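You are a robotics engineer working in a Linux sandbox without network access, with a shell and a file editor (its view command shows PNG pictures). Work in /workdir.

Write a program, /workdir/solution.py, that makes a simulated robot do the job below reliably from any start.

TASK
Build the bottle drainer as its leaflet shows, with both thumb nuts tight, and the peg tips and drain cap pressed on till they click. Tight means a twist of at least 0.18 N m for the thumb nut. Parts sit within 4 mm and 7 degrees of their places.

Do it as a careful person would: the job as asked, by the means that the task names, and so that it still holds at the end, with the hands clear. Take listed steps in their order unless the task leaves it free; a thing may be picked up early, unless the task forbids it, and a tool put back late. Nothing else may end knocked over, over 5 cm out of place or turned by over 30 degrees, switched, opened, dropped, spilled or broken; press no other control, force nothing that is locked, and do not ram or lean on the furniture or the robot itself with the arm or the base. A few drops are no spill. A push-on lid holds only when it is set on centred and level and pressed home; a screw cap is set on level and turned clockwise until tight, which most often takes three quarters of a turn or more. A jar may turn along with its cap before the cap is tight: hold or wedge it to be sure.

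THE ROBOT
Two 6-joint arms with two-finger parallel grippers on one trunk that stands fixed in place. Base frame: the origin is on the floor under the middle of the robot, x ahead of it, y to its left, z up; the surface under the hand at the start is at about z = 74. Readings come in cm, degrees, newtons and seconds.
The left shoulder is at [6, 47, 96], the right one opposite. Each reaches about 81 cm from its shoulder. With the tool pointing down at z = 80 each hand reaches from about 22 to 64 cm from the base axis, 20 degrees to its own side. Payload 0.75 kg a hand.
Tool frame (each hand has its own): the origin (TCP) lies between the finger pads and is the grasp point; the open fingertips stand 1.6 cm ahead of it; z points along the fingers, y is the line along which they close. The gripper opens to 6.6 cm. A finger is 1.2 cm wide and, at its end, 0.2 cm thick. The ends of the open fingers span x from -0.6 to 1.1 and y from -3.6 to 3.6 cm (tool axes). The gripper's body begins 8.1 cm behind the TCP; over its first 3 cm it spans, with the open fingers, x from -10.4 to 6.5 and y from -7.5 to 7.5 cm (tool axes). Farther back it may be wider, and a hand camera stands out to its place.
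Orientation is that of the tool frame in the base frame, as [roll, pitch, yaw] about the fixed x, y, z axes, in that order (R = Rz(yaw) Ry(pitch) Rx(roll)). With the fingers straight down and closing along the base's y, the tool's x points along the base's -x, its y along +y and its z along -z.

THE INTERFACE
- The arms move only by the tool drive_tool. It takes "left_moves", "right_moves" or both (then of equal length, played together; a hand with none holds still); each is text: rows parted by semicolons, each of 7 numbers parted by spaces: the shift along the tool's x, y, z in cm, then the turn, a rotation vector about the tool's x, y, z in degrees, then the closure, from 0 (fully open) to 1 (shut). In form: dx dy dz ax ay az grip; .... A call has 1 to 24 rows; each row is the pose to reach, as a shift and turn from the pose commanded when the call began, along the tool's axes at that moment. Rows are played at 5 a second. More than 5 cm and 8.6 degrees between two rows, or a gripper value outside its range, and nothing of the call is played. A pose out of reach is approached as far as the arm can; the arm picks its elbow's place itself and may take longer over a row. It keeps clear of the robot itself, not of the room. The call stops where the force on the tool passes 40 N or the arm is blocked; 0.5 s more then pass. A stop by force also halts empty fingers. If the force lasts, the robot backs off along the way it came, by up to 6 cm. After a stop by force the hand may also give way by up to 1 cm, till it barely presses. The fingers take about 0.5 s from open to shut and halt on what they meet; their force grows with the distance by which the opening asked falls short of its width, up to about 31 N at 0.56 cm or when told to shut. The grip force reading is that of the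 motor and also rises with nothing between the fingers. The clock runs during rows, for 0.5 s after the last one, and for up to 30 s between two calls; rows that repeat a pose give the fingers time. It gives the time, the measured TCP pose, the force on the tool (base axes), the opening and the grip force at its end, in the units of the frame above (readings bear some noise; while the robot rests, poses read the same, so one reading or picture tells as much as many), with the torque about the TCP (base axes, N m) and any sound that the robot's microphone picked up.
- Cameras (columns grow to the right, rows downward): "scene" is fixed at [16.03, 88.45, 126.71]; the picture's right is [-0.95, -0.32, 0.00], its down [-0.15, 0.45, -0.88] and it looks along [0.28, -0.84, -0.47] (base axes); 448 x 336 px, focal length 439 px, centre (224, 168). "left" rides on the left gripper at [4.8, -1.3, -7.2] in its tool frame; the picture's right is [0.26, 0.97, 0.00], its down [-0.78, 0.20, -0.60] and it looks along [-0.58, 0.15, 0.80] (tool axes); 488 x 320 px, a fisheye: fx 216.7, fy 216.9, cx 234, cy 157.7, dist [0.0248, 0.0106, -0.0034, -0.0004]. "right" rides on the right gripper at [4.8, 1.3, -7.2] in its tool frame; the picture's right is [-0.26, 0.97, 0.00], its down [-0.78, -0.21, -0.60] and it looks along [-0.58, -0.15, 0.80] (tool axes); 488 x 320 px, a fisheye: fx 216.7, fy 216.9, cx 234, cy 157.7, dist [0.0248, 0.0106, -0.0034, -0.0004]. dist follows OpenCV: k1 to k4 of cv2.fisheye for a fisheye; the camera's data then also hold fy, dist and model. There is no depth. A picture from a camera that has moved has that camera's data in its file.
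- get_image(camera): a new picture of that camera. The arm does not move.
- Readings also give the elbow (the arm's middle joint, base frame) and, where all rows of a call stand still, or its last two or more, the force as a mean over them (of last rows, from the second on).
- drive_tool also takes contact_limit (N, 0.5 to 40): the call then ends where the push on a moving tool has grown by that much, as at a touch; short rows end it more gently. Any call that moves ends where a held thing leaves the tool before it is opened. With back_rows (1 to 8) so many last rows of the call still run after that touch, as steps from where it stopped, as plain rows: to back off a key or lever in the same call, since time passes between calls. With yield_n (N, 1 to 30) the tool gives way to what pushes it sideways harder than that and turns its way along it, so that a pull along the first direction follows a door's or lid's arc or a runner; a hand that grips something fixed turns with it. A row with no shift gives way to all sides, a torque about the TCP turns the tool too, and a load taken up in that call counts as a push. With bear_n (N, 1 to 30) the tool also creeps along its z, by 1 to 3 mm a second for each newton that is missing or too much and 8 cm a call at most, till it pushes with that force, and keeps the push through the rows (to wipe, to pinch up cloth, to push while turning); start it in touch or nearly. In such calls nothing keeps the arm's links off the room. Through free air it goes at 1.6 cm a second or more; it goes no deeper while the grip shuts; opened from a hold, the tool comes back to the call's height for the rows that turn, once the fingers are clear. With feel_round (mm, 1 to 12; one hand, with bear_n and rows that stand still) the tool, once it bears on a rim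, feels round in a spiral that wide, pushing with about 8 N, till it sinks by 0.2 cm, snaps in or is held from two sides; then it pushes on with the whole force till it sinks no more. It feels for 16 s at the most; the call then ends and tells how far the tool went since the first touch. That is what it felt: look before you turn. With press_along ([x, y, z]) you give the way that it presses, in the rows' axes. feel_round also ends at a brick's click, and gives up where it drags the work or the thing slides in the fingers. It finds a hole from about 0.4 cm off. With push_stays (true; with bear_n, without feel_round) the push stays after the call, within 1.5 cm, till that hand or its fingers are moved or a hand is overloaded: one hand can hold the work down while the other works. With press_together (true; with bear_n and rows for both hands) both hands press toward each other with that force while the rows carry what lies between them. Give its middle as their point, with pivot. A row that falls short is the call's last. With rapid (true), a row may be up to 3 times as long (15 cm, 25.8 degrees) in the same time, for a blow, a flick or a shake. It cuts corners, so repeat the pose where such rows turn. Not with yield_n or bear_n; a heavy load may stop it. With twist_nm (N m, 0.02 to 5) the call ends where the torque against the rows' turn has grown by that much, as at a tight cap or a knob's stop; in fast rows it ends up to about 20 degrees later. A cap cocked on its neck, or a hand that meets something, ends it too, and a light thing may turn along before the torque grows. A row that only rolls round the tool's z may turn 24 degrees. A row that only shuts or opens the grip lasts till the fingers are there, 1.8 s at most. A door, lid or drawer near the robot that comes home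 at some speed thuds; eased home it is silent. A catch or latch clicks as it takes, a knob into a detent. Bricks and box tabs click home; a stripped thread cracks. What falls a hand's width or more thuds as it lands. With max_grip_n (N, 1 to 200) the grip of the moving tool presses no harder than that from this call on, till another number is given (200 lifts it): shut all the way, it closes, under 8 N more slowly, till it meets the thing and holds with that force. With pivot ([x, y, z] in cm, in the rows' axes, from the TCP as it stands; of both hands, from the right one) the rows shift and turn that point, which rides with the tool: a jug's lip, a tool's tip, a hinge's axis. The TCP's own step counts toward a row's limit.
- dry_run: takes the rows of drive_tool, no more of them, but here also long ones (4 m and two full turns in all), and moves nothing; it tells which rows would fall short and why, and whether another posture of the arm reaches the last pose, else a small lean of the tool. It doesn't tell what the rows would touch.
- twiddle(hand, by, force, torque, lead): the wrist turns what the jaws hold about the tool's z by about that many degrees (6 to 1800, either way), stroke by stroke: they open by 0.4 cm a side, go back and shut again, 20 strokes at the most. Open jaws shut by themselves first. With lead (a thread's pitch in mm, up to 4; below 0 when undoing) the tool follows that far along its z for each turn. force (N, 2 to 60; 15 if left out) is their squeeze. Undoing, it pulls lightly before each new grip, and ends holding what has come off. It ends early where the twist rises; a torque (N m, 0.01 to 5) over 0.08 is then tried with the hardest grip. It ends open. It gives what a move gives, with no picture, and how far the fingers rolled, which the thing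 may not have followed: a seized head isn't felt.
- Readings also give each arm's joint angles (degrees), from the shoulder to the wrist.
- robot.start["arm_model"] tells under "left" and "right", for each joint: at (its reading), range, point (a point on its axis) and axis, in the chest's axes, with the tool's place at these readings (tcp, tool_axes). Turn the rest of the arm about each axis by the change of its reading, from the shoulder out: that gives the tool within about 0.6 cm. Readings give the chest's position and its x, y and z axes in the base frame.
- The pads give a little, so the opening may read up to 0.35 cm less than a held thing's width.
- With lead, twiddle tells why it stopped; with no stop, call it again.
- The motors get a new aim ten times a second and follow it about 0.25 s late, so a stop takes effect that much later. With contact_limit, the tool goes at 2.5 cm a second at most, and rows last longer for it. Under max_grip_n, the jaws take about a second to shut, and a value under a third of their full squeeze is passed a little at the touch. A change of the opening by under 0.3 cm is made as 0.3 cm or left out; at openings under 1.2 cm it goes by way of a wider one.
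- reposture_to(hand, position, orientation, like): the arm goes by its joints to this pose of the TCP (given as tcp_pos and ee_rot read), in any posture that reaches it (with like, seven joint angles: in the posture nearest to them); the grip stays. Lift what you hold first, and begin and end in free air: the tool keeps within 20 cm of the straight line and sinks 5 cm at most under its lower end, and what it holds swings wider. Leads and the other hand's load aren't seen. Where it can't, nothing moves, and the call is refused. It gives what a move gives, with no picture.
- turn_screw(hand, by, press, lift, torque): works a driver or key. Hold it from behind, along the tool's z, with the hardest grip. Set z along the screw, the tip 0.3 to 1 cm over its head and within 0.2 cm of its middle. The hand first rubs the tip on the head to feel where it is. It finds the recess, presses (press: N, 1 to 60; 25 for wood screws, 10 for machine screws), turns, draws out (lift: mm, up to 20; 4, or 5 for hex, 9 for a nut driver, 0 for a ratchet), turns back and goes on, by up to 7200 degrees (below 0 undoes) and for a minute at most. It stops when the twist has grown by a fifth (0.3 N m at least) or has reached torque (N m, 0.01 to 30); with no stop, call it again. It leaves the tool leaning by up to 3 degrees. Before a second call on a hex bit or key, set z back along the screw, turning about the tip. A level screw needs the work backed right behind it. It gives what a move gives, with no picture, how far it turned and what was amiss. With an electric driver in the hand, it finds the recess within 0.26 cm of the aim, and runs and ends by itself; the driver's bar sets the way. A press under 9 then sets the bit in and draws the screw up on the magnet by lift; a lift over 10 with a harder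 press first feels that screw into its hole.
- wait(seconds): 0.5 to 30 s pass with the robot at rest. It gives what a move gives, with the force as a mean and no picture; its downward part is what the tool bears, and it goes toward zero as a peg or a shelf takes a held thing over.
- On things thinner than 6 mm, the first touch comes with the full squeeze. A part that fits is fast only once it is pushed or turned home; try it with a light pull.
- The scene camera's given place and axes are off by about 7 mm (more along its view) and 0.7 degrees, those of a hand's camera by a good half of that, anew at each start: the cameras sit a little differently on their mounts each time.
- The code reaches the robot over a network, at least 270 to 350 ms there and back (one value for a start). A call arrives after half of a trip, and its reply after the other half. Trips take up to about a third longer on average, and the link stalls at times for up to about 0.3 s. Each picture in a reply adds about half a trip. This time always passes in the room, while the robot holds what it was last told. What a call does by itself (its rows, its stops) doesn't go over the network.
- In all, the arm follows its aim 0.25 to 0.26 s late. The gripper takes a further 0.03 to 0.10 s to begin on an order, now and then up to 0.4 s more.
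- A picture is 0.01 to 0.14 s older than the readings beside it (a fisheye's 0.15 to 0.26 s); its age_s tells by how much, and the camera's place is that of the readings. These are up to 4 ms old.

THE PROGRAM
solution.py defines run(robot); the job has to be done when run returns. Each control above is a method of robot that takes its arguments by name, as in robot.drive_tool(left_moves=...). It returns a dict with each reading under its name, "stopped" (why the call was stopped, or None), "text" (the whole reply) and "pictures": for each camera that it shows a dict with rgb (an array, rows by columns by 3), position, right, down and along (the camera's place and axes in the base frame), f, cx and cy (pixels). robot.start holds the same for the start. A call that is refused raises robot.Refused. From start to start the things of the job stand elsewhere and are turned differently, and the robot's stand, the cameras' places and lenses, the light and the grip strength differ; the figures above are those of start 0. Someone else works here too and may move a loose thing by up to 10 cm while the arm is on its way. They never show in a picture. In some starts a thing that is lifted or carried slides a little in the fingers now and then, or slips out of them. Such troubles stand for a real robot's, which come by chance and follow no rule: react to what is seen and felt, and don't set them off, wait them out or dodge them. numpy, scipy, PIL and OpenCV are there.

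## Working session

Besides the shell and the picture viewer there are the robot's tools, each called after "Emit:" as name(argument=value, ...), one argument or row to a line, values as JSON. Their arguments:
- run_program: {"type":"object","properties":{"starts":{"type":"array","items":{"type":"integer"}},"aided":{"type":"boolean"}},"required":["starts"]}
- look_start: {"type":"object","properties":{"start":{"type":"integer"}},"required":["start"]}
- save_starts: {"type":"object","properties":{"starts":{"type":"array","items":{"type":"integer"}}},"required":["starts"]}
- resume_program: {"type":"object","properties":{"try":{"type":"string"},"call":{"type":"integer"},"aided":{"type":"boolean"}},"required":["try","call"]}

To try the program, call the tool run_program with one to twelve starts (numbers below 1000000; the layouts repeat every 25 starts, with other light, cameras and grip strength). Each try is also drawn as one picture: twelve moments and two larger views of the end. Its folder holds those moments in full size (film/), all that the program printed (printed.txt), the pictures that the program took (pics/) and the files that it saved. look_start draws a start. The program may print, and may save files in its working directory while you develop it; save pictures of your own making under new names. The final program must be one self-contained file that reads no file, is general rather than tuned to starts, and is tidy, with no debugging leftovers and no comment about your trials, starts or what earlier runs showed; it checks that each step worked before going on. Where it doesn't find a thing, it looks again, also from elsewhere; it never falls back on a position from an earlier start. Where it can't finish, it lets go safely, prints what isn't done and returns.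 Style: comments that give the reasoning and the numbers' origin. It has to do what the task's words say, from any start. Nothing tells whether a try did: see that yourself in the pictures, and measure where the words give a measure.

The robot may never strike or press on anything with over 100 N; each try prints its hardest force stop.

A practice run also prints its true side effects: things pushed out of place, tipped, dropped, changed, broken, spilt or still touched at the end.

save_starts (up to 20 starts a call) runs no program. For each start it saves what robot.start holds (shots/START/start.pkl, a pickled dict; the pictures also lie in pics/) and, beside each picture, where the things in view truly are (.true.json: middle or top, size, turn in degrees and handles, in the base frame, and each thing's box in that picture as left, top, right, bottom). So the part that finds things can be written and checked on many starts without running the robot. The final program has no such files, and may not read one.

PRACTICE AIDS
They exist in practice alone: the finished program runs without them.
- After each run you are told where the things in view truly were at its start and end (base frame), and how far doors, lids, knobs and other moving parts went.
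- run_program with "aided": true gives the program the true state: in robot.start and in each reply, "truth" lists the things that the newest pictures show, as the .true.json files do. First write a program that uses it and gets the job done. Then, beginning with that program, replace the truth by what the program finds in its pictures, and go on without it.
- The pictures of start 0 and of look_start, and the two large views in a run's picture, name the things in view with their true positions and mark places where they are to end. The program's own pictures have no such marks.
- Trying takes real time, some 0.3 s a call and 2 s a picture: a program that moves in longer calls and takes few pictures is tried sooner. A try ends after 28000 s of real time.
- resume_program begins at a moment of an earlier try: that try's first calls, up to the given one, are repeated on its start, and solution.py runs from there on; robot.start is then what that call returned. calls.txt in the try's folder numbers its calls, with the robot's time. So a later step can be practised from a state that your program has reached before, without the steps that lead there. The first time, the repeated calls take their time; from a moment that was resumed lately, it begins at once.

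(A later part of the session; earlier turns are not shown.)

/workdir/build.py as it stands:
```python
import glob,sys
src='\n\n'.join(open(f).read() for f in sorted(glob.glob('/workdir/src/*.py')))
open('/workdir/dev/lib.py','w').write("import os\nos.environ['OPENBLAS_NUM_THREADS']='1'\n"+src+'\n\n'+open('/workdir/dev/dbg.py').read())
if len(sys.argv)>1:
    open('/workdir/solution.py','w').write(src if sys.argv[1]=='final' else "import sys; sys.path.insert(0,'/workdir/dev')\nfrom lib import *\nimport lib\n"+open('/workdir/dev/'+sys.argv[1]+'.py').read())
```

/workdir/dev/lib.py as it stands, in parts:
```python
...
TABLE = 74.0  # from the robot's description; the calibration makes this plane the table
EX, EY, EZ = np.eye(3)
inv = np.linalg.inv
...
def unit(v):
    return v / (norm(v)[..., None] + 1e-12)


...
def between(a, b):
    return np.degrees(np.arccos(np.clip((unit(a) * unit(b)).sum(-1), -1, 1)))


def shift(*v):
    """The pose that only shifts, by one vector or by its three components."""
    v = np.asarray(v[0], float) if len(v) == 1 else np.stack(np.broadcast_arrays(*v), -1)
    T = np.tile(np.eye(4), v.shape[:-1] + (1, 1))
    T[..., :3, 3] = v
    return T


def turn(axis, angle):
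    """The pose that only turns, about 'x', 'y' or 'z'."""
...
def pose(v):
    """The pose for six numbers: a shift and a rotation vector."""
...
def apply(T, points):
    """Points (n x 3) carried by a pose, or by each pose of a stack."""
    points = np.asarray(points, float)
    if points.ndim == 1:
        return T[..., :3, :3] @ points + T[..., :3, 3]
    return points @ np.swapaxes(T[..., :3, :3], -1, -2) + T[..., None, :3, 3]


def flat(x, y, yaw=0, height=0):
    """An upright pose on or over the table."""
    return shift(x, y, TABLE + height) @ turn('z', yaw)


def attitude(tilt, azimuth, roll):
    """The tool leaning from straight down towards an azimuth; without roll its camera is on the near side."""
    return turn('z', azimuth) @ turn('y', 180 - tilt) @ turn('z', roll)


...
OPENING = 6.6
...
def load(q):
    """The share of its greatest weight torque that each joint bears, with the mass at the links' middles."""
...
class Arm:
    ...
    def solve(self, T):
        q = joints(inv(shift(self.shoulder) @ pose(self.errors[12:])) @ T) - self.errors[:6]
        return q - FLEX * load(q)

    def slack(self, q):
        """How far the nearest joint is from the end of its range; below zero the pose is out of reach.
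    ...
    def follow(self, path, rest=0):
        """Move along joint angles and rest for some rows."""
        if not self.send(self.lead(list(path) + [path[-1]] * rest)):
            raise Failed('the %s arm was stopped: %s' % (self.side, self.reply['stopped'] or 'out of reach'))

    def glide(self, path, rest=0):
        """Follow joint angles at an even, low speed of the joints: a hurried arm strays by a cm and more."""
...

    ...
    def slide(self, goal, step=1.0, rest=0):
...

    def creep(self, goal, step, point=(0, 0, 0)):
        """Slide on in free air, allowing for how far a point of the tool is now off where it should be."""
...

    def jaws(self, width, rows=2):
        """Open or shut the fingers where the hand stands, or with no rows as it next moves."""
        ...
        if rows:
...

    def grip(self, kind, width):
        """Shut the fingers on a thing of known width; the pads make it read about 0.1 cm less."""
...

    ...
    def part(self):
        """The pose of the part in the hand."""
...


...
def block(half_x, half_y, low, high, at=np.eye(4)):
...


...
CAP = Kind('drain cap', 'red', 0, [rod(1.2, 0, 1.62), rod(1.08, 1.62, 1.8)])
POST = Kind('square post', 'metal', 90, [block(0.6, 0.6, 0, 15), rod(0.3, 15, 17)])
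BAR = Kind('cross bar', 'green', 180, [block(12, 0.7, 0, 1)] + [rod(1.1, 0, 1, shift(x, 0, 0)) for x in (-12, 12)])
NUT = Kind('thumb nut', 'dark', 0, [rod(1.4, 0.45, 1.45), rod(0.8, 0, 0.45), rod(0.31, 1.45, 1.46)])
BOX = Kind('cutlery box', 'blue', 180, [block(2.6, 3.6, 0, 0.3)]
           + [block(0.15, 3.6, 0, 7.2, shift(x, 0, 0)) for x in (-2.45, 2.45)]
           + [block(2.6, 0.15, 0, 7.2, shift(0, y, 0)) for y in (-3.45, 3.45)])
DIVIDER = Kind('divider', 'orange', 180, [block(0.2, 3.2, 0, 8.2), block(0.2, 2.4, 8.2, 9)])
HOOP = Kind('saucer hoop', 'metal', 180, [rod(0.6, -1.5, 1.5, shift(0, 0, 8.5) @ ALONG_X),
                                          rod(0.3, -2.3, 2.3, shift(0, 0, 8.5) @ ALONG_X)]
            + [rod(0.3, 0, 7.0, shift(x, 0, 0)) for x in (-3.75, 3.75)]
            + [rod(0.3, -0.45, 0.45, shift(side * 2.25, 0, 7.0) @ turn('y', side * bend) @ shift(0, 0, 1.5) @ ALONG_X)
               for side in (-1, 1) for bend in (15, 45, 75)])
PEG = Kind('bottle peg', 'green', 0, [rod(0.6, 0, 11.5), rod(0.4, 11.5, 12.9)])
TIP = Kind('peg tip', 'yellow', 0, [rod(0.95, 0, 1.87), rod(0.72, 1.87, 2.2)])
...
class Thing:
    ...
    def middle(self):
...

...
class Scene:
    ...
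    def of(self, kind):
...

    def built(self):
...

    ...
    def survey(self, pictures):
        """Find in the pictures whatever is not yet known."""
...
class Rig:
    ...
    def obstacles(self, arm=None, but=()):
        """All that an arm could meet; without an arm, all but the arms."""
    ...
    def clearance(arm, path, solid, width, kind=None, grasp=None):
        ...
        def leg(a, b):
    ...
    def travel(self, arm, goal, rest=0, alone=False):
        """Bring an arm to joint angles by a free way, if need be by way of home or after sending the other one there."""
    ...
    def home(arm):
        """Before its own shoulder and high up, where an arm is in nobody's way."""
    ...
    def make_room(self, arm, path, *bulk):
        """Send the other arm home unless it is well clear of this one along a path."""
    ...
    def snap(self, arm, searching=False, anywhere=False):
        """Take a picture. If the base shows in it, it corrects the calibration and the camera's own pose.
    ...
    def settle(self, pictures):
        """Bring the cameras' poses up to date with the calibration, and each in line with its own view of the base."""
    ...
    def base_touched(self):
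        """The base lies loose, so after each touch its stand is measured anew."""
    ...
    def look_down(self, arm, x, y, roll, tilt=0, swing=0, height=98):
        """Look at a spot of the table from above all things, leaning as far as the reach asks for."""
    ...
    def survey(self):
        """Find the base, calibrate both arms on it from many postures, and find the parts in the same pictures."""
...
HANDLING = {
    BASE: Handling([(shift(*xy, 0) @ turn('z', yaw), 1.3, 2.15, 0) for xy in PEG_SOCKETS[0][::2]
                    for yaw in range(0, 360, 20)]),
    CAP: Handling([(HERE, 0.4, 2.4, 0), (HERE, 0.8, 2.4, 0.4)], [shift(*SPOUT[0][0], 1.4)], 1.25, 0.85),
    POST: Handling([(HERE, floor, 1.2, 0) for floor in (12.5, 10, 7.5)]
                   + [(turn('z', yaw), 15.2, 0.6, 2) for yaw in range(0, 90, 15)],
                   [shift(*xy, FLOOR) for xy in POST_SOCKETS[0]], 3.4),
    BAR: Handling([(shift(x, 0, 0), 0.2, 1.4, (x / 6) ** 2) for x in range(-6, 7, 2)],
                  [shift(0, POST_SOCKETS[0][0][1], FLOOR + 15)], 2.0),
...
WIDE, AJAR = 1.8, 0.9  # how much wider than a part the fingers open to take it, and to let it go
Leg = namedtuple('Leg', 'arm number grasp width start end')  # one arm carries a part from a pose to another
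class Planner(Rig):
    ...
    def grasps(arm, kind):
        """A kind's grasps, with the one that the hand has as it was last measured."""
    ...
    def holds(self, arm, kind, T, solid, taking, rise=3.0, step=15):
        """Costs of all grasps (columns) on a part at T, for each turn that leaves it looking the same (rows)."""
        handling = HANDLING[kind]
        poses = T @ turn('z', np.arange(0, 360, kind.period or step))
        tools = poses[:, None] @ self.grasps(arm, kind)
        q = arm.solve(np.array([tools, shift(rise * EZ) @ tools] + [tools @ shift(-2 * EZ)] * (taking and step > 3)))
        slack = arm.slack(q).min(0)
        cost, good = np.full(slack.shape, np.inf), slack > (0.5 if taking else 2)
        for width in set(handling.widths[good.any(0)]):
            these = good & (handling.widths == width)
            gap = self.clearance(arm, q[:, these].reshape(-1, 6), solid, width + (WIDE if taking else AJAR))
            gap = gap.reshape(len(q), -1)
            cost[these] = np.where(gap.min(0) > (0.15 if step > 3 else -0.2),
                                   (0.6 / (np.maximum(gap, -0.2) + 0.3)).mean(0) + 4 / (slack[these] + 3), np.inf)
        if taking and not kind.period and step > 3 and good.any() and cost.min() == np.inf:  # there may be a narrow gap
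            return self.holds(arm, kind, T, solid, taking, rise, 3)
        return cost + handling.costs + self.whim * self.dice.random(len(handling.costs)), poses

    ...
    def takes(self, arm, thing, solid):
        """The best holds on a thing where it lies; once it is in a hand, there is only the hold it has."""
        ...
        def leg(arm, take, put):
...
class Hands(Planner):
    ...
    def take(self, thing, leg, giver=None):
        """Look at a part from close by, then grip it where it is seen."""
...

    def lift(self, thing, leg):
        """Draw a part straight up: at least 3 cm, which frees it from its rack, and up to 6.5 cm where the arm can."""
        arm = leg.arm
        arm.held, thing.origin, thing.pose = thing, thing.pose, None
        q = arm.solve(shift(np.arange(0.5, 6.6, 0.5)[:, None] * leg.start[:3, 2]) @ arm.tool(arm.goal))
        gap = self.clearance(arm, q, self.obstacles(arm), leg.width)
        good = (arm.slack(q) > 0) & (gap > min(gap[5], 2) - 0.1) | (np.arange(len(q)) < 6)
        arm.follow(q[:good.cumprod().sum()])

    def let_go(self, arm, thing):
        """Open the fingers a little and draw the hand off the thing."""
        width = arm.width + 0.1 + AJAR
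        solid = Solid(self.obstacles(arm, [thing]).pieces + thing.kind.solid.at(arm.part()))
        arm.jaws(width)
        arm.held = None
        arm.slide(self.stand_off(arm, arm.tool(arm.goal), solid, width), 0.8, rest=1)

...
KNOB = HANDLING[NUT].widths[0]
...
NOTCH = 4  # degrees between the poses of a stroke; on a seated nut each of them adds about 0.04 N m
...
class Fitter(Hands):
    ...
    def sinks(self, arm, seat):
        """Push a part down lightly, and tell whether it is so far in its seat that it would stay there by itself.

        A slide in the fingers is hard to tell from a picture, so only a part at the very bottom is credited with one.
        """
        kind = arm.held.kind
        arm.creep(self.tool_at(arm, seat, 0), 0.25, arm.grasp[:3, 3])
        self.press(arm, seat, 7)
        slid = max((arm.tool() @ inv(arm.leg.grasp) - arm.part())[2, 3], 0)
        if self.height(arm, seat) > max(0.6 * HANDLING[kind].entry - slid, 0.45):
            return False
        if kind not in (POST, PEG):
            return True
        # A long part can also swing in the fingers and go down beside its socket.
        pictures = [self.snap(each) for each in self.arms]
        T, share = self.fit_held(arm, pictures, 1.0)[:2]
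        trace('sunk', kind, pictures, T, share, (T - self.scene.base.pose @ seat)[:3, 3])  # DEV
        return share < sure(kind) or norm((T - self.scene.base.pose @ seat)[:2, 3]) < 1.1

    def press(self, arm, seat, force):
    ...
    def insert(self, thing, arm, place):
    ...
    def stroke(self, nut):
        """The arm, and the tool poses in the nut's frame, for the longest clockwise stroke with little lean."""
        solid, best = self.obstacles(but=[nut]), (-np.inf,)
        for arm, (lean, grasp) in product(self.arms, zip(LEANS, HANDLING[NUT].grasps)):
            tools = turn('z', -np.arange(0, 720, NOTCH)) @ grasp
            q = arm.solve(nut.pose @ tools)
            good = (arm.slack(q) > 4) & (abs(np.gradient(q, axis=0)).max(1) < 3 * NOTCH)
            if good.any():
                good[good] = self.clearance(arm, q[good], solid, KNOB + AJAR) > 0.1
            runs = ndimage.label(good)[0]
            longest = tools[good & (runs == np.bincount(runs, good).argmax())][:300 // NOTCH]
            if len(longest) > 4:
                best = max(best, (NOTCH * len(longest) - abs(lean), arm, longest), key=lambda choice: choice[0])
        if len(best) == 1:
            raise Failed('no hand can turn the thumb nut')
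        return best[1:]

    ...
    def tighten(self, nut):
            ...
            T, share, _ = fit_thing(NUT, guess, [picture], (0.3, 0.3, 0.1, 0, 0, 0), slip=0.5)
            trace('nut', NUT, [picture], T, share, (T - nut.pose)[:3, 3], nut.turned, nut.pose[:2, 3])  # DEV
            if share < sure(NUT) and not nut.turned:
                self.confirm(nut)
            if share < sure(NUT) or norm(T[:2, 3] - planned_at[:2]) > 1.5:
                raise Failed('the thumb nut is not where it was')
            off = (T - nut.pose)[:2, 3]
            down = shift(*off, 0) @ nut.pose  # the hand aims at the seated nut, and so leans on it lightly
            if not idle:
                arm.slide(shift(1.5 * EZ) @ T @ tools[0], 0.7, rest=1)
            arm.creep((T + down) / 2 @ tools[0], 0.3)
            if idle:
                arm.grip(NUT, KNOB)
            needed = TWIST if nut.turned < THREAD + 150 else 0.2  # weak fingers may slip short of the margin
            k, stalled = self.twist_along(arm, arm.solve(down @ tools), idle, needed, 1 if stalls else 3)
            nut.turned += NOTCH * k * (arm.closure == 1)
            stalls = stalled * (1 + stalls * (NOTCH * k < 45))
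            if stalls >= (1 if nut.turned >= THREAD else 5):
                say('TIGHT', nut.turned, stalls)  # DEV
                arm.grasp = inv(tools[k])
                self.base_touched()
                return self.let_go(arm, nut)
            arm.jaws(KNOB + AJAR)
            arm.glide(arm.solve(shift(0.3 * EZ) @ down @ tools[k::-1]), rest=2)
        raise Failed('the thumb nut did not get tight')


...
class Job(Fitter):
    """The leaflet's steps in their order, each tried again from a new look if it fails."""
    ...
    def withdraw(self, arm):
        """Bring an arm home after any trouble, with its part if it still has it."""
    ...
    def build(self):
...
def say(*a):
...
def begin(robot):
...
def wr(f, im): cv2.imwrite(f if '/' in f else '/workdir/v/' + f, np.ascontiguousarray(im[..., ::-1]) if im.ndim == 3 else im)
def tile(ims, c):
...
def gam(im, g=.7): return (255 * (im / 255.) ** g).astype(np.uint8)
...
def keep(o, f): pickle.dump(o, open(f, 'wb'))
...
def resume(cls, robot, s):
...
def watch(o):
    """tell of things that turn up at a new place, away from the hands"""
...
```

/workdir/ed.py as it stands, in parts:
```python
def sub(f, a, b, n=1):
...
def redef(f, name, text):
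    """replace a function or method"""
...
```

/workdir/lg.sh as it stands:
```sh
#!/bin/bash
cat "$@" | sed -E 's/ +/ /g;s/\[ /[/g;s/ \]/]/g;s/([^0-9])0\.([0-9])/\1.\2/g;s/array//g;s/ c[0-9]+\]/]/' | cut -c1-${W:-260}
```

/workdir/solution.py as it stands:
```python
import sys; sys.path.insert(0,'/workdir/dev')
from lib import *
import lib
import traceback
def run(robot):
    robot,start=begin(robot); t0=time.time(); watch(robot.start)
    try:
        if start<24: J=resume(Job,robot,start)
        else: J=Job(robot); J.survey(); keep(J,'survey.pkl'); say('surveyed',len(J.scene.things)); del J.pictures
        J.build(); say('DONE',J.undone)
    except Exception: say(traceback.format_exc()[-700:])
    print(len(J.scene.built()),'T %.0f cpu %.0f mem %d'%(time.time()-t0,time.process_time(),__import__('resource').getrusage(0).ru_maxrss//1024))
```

View /workdir/v/a.png

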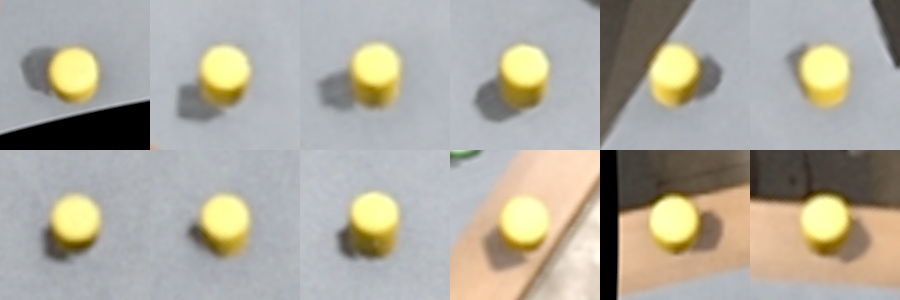

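```bash
cd /workdir && cat > /tmp/p.py <<'E'
from ed import *
sub('a','''def attitude(''','''def erect(T):
    """The pose of a leaning part when it is stood upright about the middle of a rack's hole, 1 cm over its foot."""
    hole = shift(apply(T, EZ))
    return hole @ pose(np.r_[0, 0, 0, between(T[:3, 2], EZ) * unit(np.cross(T[:3, 2], EZ))]) @ inv(hole) @ T


def attitude(''')
sub('i','''        q = arm.solve(np.array([tools, shift(rise * EZ) @ tools] + [tools @ shift(-2 * EZ)] * (taking and step > 3)))''',
'''        risen = shift(rise * EZ) @ erect(T) @ inv(T) @ tools
        q = arm.solve(np.array([tools, risen] + [tools @ shift(-2 * EZ)] * (taking and step > 3)))''')
redef('j','lift','''
    def lift(self, thing, leg):
        """Draw a part straight up: at least 3 cm, which frees it from its rack, and up to 6.5 cm where the arm can.

        In a rack it is first stood upright, since a leaning part can wedge in its hole and take the rack along.
        """
        arm, tool = leg.arm, leg.arm.tool(leg.arm.goal)
        arm.held, thing.origin, thing.pose = thing, thing.pose, None
        if thing.holder:
            tool = erect(arm.part()) @ inv(arm.part()) @ tool
            arm.slide(shift(0.1 * EZ) @ tool, 0.35)
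        q = arm.solve(shift(np.arange(0.5, 6.6, 0.5)[:, None] * EZ) @ tool)
        gap = self.clearance(arm, q, self.obstacles(arm), leg.width)
        good = (arm.slack(q) > 0) & (gap > min(gap[5], 2) - 0.1) | (np.arange(len(q)) < 6)
        arm.follow(q[:good.cumprod().sum()])
''')
sub('e','block(12, 0.7, 0, 1)','block(12, 0.8, 0, 1)')
sub('i','0.2, 1.4, (x / 6)','0.2, 1.6, (x / 6)')
sub('k','''            good = (arm.slack(q) > 4) & (abs(np.gradient(q, axis=0)).max(1) < 3 * NOTCH)
''','''            good = ((arm.slack(q) > 4) & (abs(np.gradient(q, axis=0)).max(1) < 3 * NOTCH)
                    & (arm.slack(arm.solve(shift(2 * EZ) @ nut.pose @ tools)) > 0))
''')
sub('k','''            if not idle:
                arm.slide(shift(1.5 * EZ) @ T @ tools[0], 0.7, rest=1)
            arm.creep((T + down) / 2 @ tools[0], 0.3)
            if idle:
                arm.grip(NUT, KNOB)
''','''            if idle:
                arm.creep((T + down) / 2 @ tools[0], 0.3)
                arm.grip(NUT, KNOB)
            else:  # with nothing to bear it, the hand sags, so the idle stroke is made well over the bar
                down = shift(EZ) @ T
                arm.slide(down @ tools[0], 0.7, rest=1)
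''')
sub('k','''            arm.jaws(KNOB + AJAR)
            arm.glide(arm.solve(shift(0.3 * EZ)''','''            arm.jaws(KNOB + (AJAR if nut.turned else WIDE))
            arm.glide(arm.solve(shift(0.4 * EZ)''')
E
PYTHONPATH=. python /tmp/p.py && python build.py e6; for s in 57 59 61 62 63 64; do awk '/===== square post/{p=1} /===== cross/{p=0} p' runs/016_start$s/out.txt | grep -v "take\|gripped\|held" | W=175 ./lg.sh | sed -E "s/^\[([0-9]+) [0-9]+s\]/$s@\1/; s/square post //; s/ entry 3.40.*//; s/share //; s/base //"; done
```

```text
57@117 ===== R45+L55 5.80
57@138 #6 sight [66] 1 .67 unsure .253 off [-.02 .06 -1.3 -.02 1.08 -.61]
57@141 #7 sight [66, 59] 2 .69 unsure .092 off [-.04 -.01 -1.29 -.2 1.02 -.93]
57@144 in [.15 -.01 2.82]
57@148 #8 sight [59] 1 .73 unsure .376 off [-.04 .06 .04 -.05 -1.13 -.39]
57@151 #9 sight [59, 68] 2 .70 unsure .082 off [.06 .07 -.1 -.09 -1.16 -.26]
57@154 in [.35 -.36 3.21]
57@158 #10 sight [70] 1 .78 unsure .142 off [-.16 -.13 -.06 -.35 -1.08 -.05]
57@161 #11 sight [70, 58] 2 .74 unsure .079 off [-.14 -.14 -.08 -.38 -1.14 -.47]
57@164 in [.35 -.19 3.24]
57@168 #12 sight [56] 1 .69 unsure .386 off [-.01 .02 .06 0. -1.12 -.48]
57@171 #13 sight [56, 71] 2 .72 unsure .082 off [-0. .04 .08 .12 -1.92 -.41]
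57@174 in [.37 -.26 3.43]
57@175 TROUBLE fit the did not enter its seat ['fit', 'insert', 'enter']
57@186 looked again [58.75 14.37 75.] []
57@186 ===== L55 1.43
57@191 #14 sight [62] 1 .67 unsure .221 off [-.29 .16 -.59 .18 -.72 -.46]
57@193 #15 sight [62, 76] 2 .64 unsure .089 off [-.36 -.01 -.2 -.38 -.36 .5]
57@196 in [.09 -.1 2.19]
57@198 press 7 [-.15 .14 -.19]
57@200 #16 sunk [-100, 73] .75 [.02 .05 -.16]
57@205 #17 done [-100, 69] .82 [-.02 -.08 -.12] true (([-.01, .05, -0.]), 0)
57@205 ===== R25 1.24
57@217 #19 sight [71, 46] 2 .81 unsure .038 off [.22 .04 .08 .07 .62 .96]
57@220 in [.1 -.03 2.21]
57@222 press 7 [.08 -.12 .18]
57@224 #20 sunk [47, 59] .82 [.11 .1 -.14]
57@228 press 14 [.09 .05 .51]
57@233 #21 done [48, 73] .73 [.05 -0. -.03] true (([.02, -.04, -0.]), 0)
59@122 ===== R70+L25 4.83
59@145 #7 sight [71] 1 .86 unsure .264 off [.09 .07 -.18 .14 1.74 -1.05]
59@148 #8 sight [71, 73] 2 .86 unsure .065 off [.14 .14 -.23 -.26 2.04 -.8]
59@151 in [.17 -.2 2.9]
59@155 #9 sight [74] 1 .85 unsure .183 off [-.02 .08 .07 .31 .2 -.94]
59@160 #10 sight [74, 73] 2 .79 unsure .045 off [-.02 -.03 .18 -1.02 -.09 -.69]
59@163 in [.11 -.13 2.49]
59@165 press 7 [.09 .01 -.01]
59@167 #11 sunk [-100, 78] .83 [.34 .19 -.17]
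59@172 #12 done [86, 75] .86 [.01 .03 -.24] true (([-.02, .04, -0.]), 0)
59@172 ===== R10 .70
59@184 #14 sight [88, 59] 2 .79 unsure .048 off [.28 -.02 -.2 .38 1.57 .1]
59@187 in [.01 .05 2.45]
59@189 press 7 [.04 .04 -.08]
59@191 #15 sunk [55, 90] .73 [.09 .01 -.12]
59@196 #16 done [56, 79] .74 [.05 .01 .05] true (([.02, -0. , -0.]), 0)
61@170 ===== R45+L55 5.65
61@191 #11 sight [55, 59] 2 .75 unsure .061 off [-.06 -.01 -.83 .45 -2.52 .04]
61@194 in [.24 -.3 3.15]
61@198 #12 sight [59, 63] 2 .79 unsure .056 off [.11 .06 .24 -.62 -.54 -.51]
61@201 in [.03 .03 2.15]
61@203 press 7 [.03 .02 -.01]
61@205 #13 sunk [53, 67] .82 [.02 -.04 -.04]
61@210 #14 done [61, 68] .72 [.02 .01 -.05] true (([-.07, -.02, -0.]), 0)
61@210 ===== R25 1.17
61@222 #16 sight [79, 54] 2 .76 unsure .048 off [.09 0. -.63 .39 1.71 1.07]
61@225 in [.26 .14 2.82]
61@229 #17 sight [73, 58] 2 .74 unsure .040 off [.05 0. .18 .13 -.99 .09]
61@232 in [-.02 .15 1.96]
61@234 press 7 [-.05 .16 -.3]
61@236 #18 sunk [61, 70] .71 [.02 .21 -.07]
61@241 #19 done [66, 71] .73 [.21 -.08 -.15] true (([-.02, .04, -0.]), 0)
62@135 ===== R45+L55 5.77
62@156 #8 sight [75] 1 .73 unsure .263 off [-.25 .05 -.05 -.02 1.22 .12]
62@158 #9 sight [75, 63] 2 .74 unsure .137 off [-.22 .13 -.1 .15 1.05 -.04]
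62@161 #10 sight [75, 63, 82] 3 .71 unsure .087 off [-.34 .07 -.75 .27 .83 -.61]
62@164 in [.22 .03 2.62]
62@166 press 7 [-.04 .03 2.46]
62@170 #11 sight [85] 1 .74 unsure .235 off [.02 -.03 -.11 -.05 .96 -.53]
62@172 #12 sight [85, 70] 2 .71 unsure .135 off [.04 -.02 -.16 -.13 .9 -.44]
62@174 #13 sight [85, 70, 69] 3 .67 unsure .130 off [.05 -.04 -.2 -.14 .81 -.49]
62@177 in [.02 .08 2.1]
62@179 press 7 [-.24 .07 -.31]
62@181 #14 sunk [-100, 71] .59 [.38 .14 -.3]
62@186 #15 done [-100, 68] .70 [-.05 .17 -.14] true (([-.07, .01, -0.]), 0)
62@186 ===== R55s 6.86
62@197 #17 sight [51] 1 .88 unsure .112 off [-.18 -.06 -.29 -.09 .35 .05]
62@200 #18 sight [51, 75] 2 .77 unsure .047 off [-.13 .06 -.2 .51 .14 .67]
62@203 in [.38 .36 3.11]
62@207 #19 sight [74] 1 .84 unsure .078 off [-.45 -.17 .16 .16 -.94 .86]
62@210 #20 sight [74, 61] 2 .73 unsure .050 off [-.41 -.13 .15 .35 -1.43 .51]
62@213 in [.04 -.12 2.04]
62@215 press 7 [-.02 -.06 .05]
62@217 #21 sunk [65, -100] .75 [-.29 .06 -.07]
62@222 #22 done [60, -100] .72 [-.12 -.02 -.03] true (([.05, -.05, -0.]), 0)
63@156 ===== R45+L55 5.72
63@178 #10 sight [75] 1 .86 unsure .138 off [-.27 .08 -.76 .09 .21 .13]
63@181 #11 sight [75, 74] 2 .83 unsure .091 off [-.29 .06 -.76 .13 .2 .26]
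63@184 in [.33 -.33 3.17]
63@188 #12 sight [74] 1 .73 unsure .459 off [-.08 .01 -.72 -.12 1.35 .28]
63@191 #13 sight [74, 77] 2 .77 unsure .093 off [-.07 .02 -.11 -.21 .08 .17]
63@194 in [.14 -.03 2.44]
63@196 press 7 [.01 .15 -.18]
63@198 #14 sunk [-100, 76] .85 [.11 -.03 .11]
63@203 #15 done [-100, 72] .71 [.05 -.02 -.1] true (([.01, .04, -0.]), 0)
63@203 ===== R20 .96
63@214 #17 sight [54] 1 .78 unsure .269 off [-.19 -.13 .04 -.12 -.46 -.09]
63@217 #18 sight [54, 45] 2 .75 unsure .088 off [-.23 -.05 -.15 -.09 -.55 -.23]
63@220 in [-.15 .01 1.76]
63@222 press 7 [-.27 -.18 -.36]
63@224 #19 sunk [48, -100] .77 [-.13 0. -.24]
63@229 #20 done [52, 82] .73 [.01 -.04 -.11] true (([.03, -.13, -0.]), 0)
64@150 ===== R45+L55 5.72
64@173 #9 sight [77] 1 .79 unsure .179 off [-.25 -.01 -.21 -.1 -.25 -.41]
64@177 #10 sight [77, 69] 2 .73 unsure .083 off [-.29 .03 -.27 .05 -.3 -.38]
64@180 in [.07 .02 2.18]
64@182 press 7 [-.14 .15 -.23]
64@184 #11 sunk [-100, 67] .68 [-.12 .14 .08]
64@189 #12 done [-100, 67] .83 [0. .11 -.03] true (([.12, .13, -0.]), 0)
64@189 ===== R15 .84
64@202 #14 sight [58] 1 .86 unsure .269 off [-.15 -.1 -.08 -.03 -.26 .29]
64@204 #15 sight [58, 72] 2 .78 unsure .102 off [-.2 -.06 -.25 -.5 -.67 .33]
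64@207 #16 sight [58, 72, 74] 3 .76 unsure .073 off [-.27 -.02 -.28 -.15 -.33 .62]
64@210 in [-.09 .02 2.09]
64@212 press 7 [-.16 -.08 -.34]
64@214 #17 sunk [76, -100] .88 [.09 .21 -.42]
64@219 #18 done [72, 83] .78 [.02 .02 .07] true (([.12, -.17, -0.]), 0)
```

```bash
cd /workdir && for s in runs/016_*; do grep -B2 -A3 -E "sunk.*\[ ?-?(1\.[0-9]|0\.9)|sunk.*[0-9] +-?(1\.[0-9]|0\.9)[0-9 ] +-?[0-9]" $s/out.txt | W=170 ./lg.sh | sed -E "s/^\[([0-9]+) [0-9]+s\]/${s##*start}@\1/; s/ entry.*//; s/share //; s/base //"; done | head -50; sed -n 1,60p src/c_base.py
```

```text
58@954 in [.05 .12 1.31]
58@956 press 7 [.02 .04 -.21]
58@958 #80 sunk bottle peg [53, 43] .67 [.15 1.16 -.17]
58@962 #81 sight bottle peg [48, 51] 2 .66 unsure .059 off [-.08 0. .11 -.35 -2.48 -.01]
58@965 in [0. .05 1.67]
58@967 press 7 [-.06 .11 -.12]
62@1080 press 7 [-.07 -.01 .22]
62@1082 held [.65 .76 .75 .73 .47]
62@1082 #120 sunk bottle peg [55, 53] .76 [.85 .96 -.38]
62@1086 held [.71 .72 .76 .69 .69]
62@1086 #121 sight bottle peg [58, 55] 2 .76 unsure .094 off [.01 .01 -1.16 -.92 -1.76 -.01]
62@1089 in [.07 -.06 1.23]
# ---------------------------------------------------------------- pictures

def balanced(rgb, gains):
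    return np.ascontiguousarray(np.minimum(np.rint(rgb * np.float32(gains / gains.min())), 255), np.uint8)


class Picture:
    """A picture from a hand's fisheye camera, with the camera's pose as well as it is known."""

    def __init__(self, arm):
        data = arm.robot.get_image(camera=arm.side)['pictures'][arm.side]
        self.arm, self.q, self.width = arm, arm.q, arm.width
        self.rgb = balanced(data['rgb'], arm.gains)
        self.focal = np.array([data['f'], data.get('fy', data['f'])])
        self.centre = np.array([data['cx'], data['cy']])
        self.lens = np.r_[data['dist'][::-1], 1]
        self.camera = arm.tool() @ arm.eye()
        self.free = self.other_arm = None  # which pixels show the room, and the other arm's shape at the time
        self.sighting, self.share = None, 0  # the base as fitted in this picture, and the share of its edges met

    def project(self, points):
        """Pixels for points in the camera's frame."""
        off = norm(points[..., :2]) + 1e-12
        angle = np.minimum(np.arctan2(off, points[..., 2]), 1.6)
        return self.centre + self.focal * points[..., :2] * (angle * np.polyval(self.lens, angle ** 2) / off)[..., None]

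    def pixels(self, points):
        return self.project(apply(inv(self.camera), points))

    def rays(self, pixels):
        """Unit directions in the camera's frame."""
        v = (pixels - self.centre) / self.focal
        angles = np.linspace(0, 1.6, 400)
        angle = np.interp(norm(v), angles * np.polyval(self.lens, angles ** 2), angles)[..., None]
        return np.concatenate([unit(v) * np.sin(angle), np.cos(angle)], -1)

    def brightness(self, blur):
        """Log brightness, so that an edge counts alike in light and shade; blue counts little, as the mat is blue."""
        return cv2.GaussianBlur(np.log(self.rgb.astype(np.float32) @ np.float32([0.45, 0.45, 0.1]) + 25), (0, 0), blur)


def sample(image, pixels):
    """An image's values at pixels of any array shape; zero outside."""
    flat_pixels = pixels.reshape(-1, 2).astype(np.float32)
    count = len(flat_pixels)
    padded = np.resize(flat_pixels, (count // 1024 + 1, 1024, 2))  # remap takes only short rows
    values = cv2.remap(image, padded, None, cv2.INTER_LINEAR)
    return values.reshape((-1,) + image.shape[2:])[:count].reshape(pixels.shape[:-1] + image.shape[2:])


# ---------------------------------------------------------------- the base
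# Its frame lies on the table under its middle: x towards the box's end, y towards the posts' side. The
# sizes were measured in close pictures. For each kind of socket: places, top, outer and inner half size.
HOOP_SOCKETS = [(-13.48 + 3.393 * k, y) for k in range(4) for y in (1.25, -6.24)], 2.64, 0.72, 0.28
PEG_SOCKETS = [(x, y) for y in (0.5, -5.99) for x in (1.19, 6.18)], 3.44, 1.075, 0.585
SPOUT = [(12.17, -7.19)], 2.55, 0.68, 0.32
POST_SOCKETS = [(-11.98, 7.39), (11.98, 7.39)], 4.3, (1.14, 1.14), (0.6, 0.6)
SEAT = [(12.165, -0.505)], 2.265, (3.06, 4.06), (2.65, 3.65)
RIM = [(0, 0)], 1.775, (16, 10), (15.525, 9.525)
FLOOR = 1.0  # of the tray and of every socket
```

```bash
cd /workdir && for r in runs/*_start40 runs/*_start41 runs/016_start67; do grep -B3 -A7 -m1 "left the\|leaves\|slipped\|has left\|lost" $r/out.txt | W=170 ./lg.sh | sed -E "s/^\[([0-9]+) [0-9]+s\]/${r##*start}@\1/"; done; sed -n 60,221p src/c_base.py | grep -n "^def \|^[A-Z_]* =" 
```

```text
40@186 #13 take cross bar base [51] share .44 off [-.16 -.01 0. 0. 0. -.25]
40@189 gripped 1.51 [.12 .06 -.02]
40@190 TRUTH cross bar [22.9 4. 74.5] tilt 180 yaw -98.00 hand 9
40@190 ! ['stopped in row 12 (left hand): the held thing left the tool (reset)']
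40@190 TROUBLE fit the left arm was stopped: stopped in row 12 (left hand): the held thing left the tool; the commanded pose is now the measured one ['fit', 'fetch', 
40@208 looked again [27.1 3.69 79.72] []
40@208 ===== cross bar L25 2.74
40@210 #14 take cross bar base [55] share .64 off [.01 -.08 -0. 0. 0. -.1]
40@212 ! ["left hand out of reach, approached as far as the arm can: row 9 (row 9: the arm would meet the robot's body; short by .7 cm and .0 degrees)"]
40@212 TROUBLE fit the left arm was stopped: out of reach ['fit', 'fetch', 'take', 'creep', 'slide']
40@225 looked again [23.17 3.99 74.] []
41@583 ===== thumb nut L35 2.35
41@586 #42 take thumb nut base [-100] share .68 off [-.4 -.02 -.02 -0. 0. 0.]
41@589 gripped 2.54 [.13 -.17 -.04]
41@590 ! ['stopped in row 9 (left hand): the held thing left the tool (reset)']
41@590 TROUBLE fit the left arm was stopped: stopped in row 9 (left hand): the held thing left the tool; the commanded pose is now the measured one ['fit', 'fetch', 
41@590 e commanded pose is now the measured one

During handling of the above exception, another exception occurred:

Traceback (most recent call last):
 File "solution.py", line 10, in run
67@235 #21 take cross bar base [50] share .52 off [-.24 -.04 .01 0. -0. .48]
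67@238 gripped 1.49 [-.02 .07 -.14]
67@240 TRUTH cross bar [37.6 9.2 77.7] tilt 92 yaw -140.00 hand 14
67@240 ! ['stopped in row 10 (left hand): the held thing left the tool (reset)']
67@240 TROUBLE fit the left arm was stopped: stopped in row 10 (left hand): the held thing left the tool; the commanded pose is now the measured one ['fit', 'insert',
67@259 looked again [37.5 10.84 89.42] []
67@259 ===== cross bar inf
67@259 TROUBLE fit no hand can take the cross bar there ['fit', 'fetch']
67@275 looked again [37.5 10.84 89.42] []
67@275 ===== cross bar inf
67@275 TROUBLE fit no hand can take the cross bar there ['fit', 'fetch']
1:FLOOR = 1.0  # of the tray and of every socket
4:def base_edges():
20:BASE_EDGES = base_edges()
23:def project_edges(picture, T, edges):
32:def slopes(image, at, along, normal, reach):
40:def peaks(slope, offsets):
47:NUDGES = pose(np.eye(6) * 1e-3)
50:def fit_base(picture, T, spreads, hidden=None):
79:def match_base(picture, T, reach, yaws, rises):
98:def best_base(picture, guesses, hidden=None):
104:def seek_base(picture, T, hidden=None):
109:def chase_base(picture, T, hidden=None):
114:def spot_base(picture):
123:ERROR_SIZES = np.repeat([4, 4, 0.45, 0.5, 0.35, 0.3], 3)
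124:MODEL_NOISE = np.repeat([0.03, 0.1], 3)  # what this model leaves unexplained in a camera's pose
127:def calibrate(arms, sightings, stands):
159:def sighting_weights(information):
```

```bash
cd /workdir && cat > /tmp/p.py <<'E'
import sys,glob; sys.path.insert(0,'dev')
from lib import *
f=sorted(glob.glob('runs/016_start67/look*.pkl'),key=lambda f:int(f.split('look')[1][:-4]))
print(f)
pics,sc,near=pickle.load(open(f[0],'rb')); print(near,len(pics))
wr('a.png',tile([gam(p.rgb) for p in pics[:6]],3))
E
python /tmp/p.py
```

```text
['runs/016_start67/look259.pkl', 'runs/016_start67/look275.pkl', 'runs/016_start67/look292.pkl', 'runs/016_start67/look310.pkl', 'runs/016_start67/look327.pkl', 'runs/016_start67/look892.pkl', 'runs/016_start67/look923.pkl']
[37.5  10.84 89.42] 6
```

View /workdir/v/a.png

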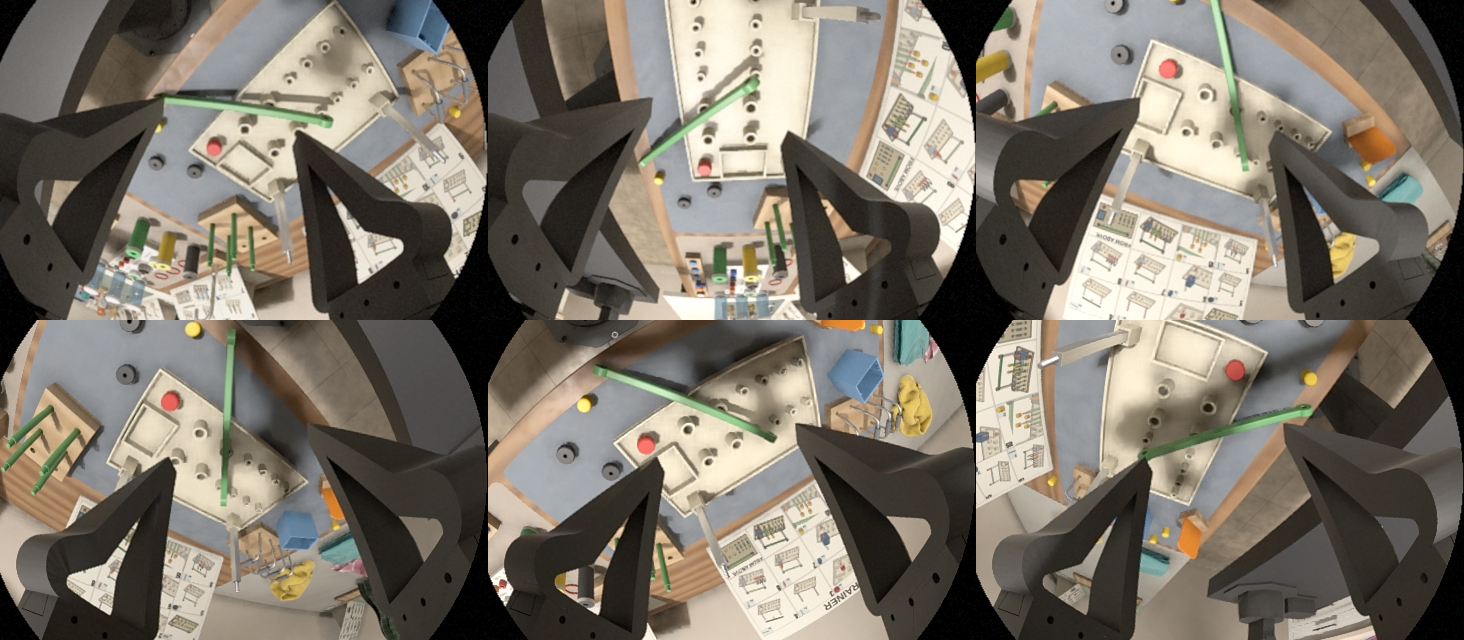

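```bash
cd /workdir && cat > /tmp/p.py <<'E'
from ed import *
sub('k','''seat)[:2, 3]) < 1.1
''','''seat)[:2, 3]) < 1.35
''')
sub('k','''# A long part can also swing in the fingers and go down beside its socket.''','''# A long part can also swing in the fingers and go down beside its socket, 1.7 cm or more from the middle.''')
E
PYTHONPATH=. python /tmp/p.py; cat > dev/e8.py <<'E'
import traceback
def drops(J,start):
    rng=np.random.default_rng(start); sc=J.scene
    for n,kind in enumerate([NUT,CAP,TIP,NUT,TIP,TIP,HOOP,DIVIDER,PEG,POST,HOOP,BOX,PEG,POST,HOOP,BAR]):
        try:
            best=(np.inf,)
            for t in sc.of(kind):
                for a in J.arms:
                    c,P=J.takes(a,t,J.obstacles(but=[t])); k=c.argmin(); h=HANDLING[kind]
                    if c[k]<best[0]: best=c[k],t,Leg(a,k,h.grasps[k],h.widths[k],P[k],P[k])
            if len(best)==1: continue
            _,t,leg=best; a=leg.arm
            J.take(t,leg); J.lift(t,leg)
            f=rng.choice([0,0,.5,.9]); p=a.part()[:3,3].copy(); p[:2]+=f*(sc.base.pose[:2,3]-p[:2]); p[0]=max(p[0],33); p[2]=TABLE+rng.uniform(6,10)
            for _ in range(60):
                R=pose(np.r_[0,0,0,rng.normal(0,25,3)]); P=shift(p)@R@shift(-a.part()[:3,3])@a.part(); q=a.solve(P@inv(a.grasp))
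                if a.slack(q)>3 and J.clearance(a,q[None],J.obstacles(),OPENING,kind,a.grasp)>1.5:
                    J.make_room(a,[q],OPENING); J.travel(a,q); break
                p[2]+=.15
            near=a.part()[:3,3]; a.jaws(OPENING); a.held=None; sc.things.remove(t); J.travel(a,J.home(a))
            J.base_touched(); pics=[]
            for arm in J.arms:
                arm.jaws(OPENING,rows=0)
                pics+=[J.snap(arm,searching=True) for off,roll in (((-7,0),0),((3,7),70),((3,-7),-70)) if J.look_down(arm,*(near[:2]+off),roll)]
                J.travel(arm,J.home(arm))
            J.settle(pics); keep((kind,pics,sc,near,J.arms),'drop%d.pkl'%n); say('dropped',n,kind.name,near)
        except Failed as e:
            say('FAILED',n,e)
            for arm in J.arms:
                try:
                    if arm.held: sc.things.remove(arm.held); arm.held=None
                    arm.jaws(OPENING); J.withdraw(arm)
                except Failed as e: say('x',e)
def run(robot):
    robot,start=begin(robot); t0=time.time(); watch(robot.start)
    try:
        if start<24: J=resume(Job,robot,start); return drops(J,start)
        J=Job(robot); J.survey(); keep(J,'survey.pkl'); say('surveyed',len(J.scene.things)); del J.pictures
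        if start>=1000: return drops(J,start)
        J.build(); say('DONE',J.undone)
    except Exception: say(traceback.format_exc()[-700:])
    print(len(J.scene.built()),'T %.0f cpu %.0f mem %d'%(time.time()-t0,time.process_time(),__import__('resource').getrusage(0).ru_maxrss//1024))
E
python build.py e8 && timeout 500 python t3.py "[8]" 2>&1 | tail -5 | cut -c1-300; python - <<'E'
import sys; sys.path.insert(0,'/workdir/dev')
from lib import *
T=flat(40,0,30)@turn('x',9); print(erect(T), apply(T,EZ), apply(erect(T),EZ)); print(erect(flat(1,2,3))-flat(1,2,3))
for s in (12,15,18,21):
    a=pickle.load(open(f'/workdir/v/survey{s}.pkl','rb'))[0]; print([getattr(x,'gains',None) for x in a])
E
```

```text
8: [58  3] 98 |tip R5_ L5_ |nut R5_ |BL25_[45  1] |cap L30 |pos R35 R25 |bar L10 |nut R30 rl300/0 R0 rr300/0 |box L15 |div L5 |hoo L70s >R0 L45 L30 L30 |peg R40 R30 R30 R20 |tip L20 L10 L10 R30 32s
mem 136
[[ 0.87 -0.5  -0.   40.08]
 [ 0.5   0.87  0.   -0.14]
 [ 0.   -0.    1.   73.99]
 [ 0.    0.    0.    1.  ]] [40.08 -0.14 74.99] [40.08 -0.14 74.99]
[[0. 0. 0. 0.]
 [0. 0. 0. 0.]
 [0. 0. 0. 0.]
 [0. 0. 0. 0.]]
[None, None]
[None, None]
[None, None]
[None, None]
```

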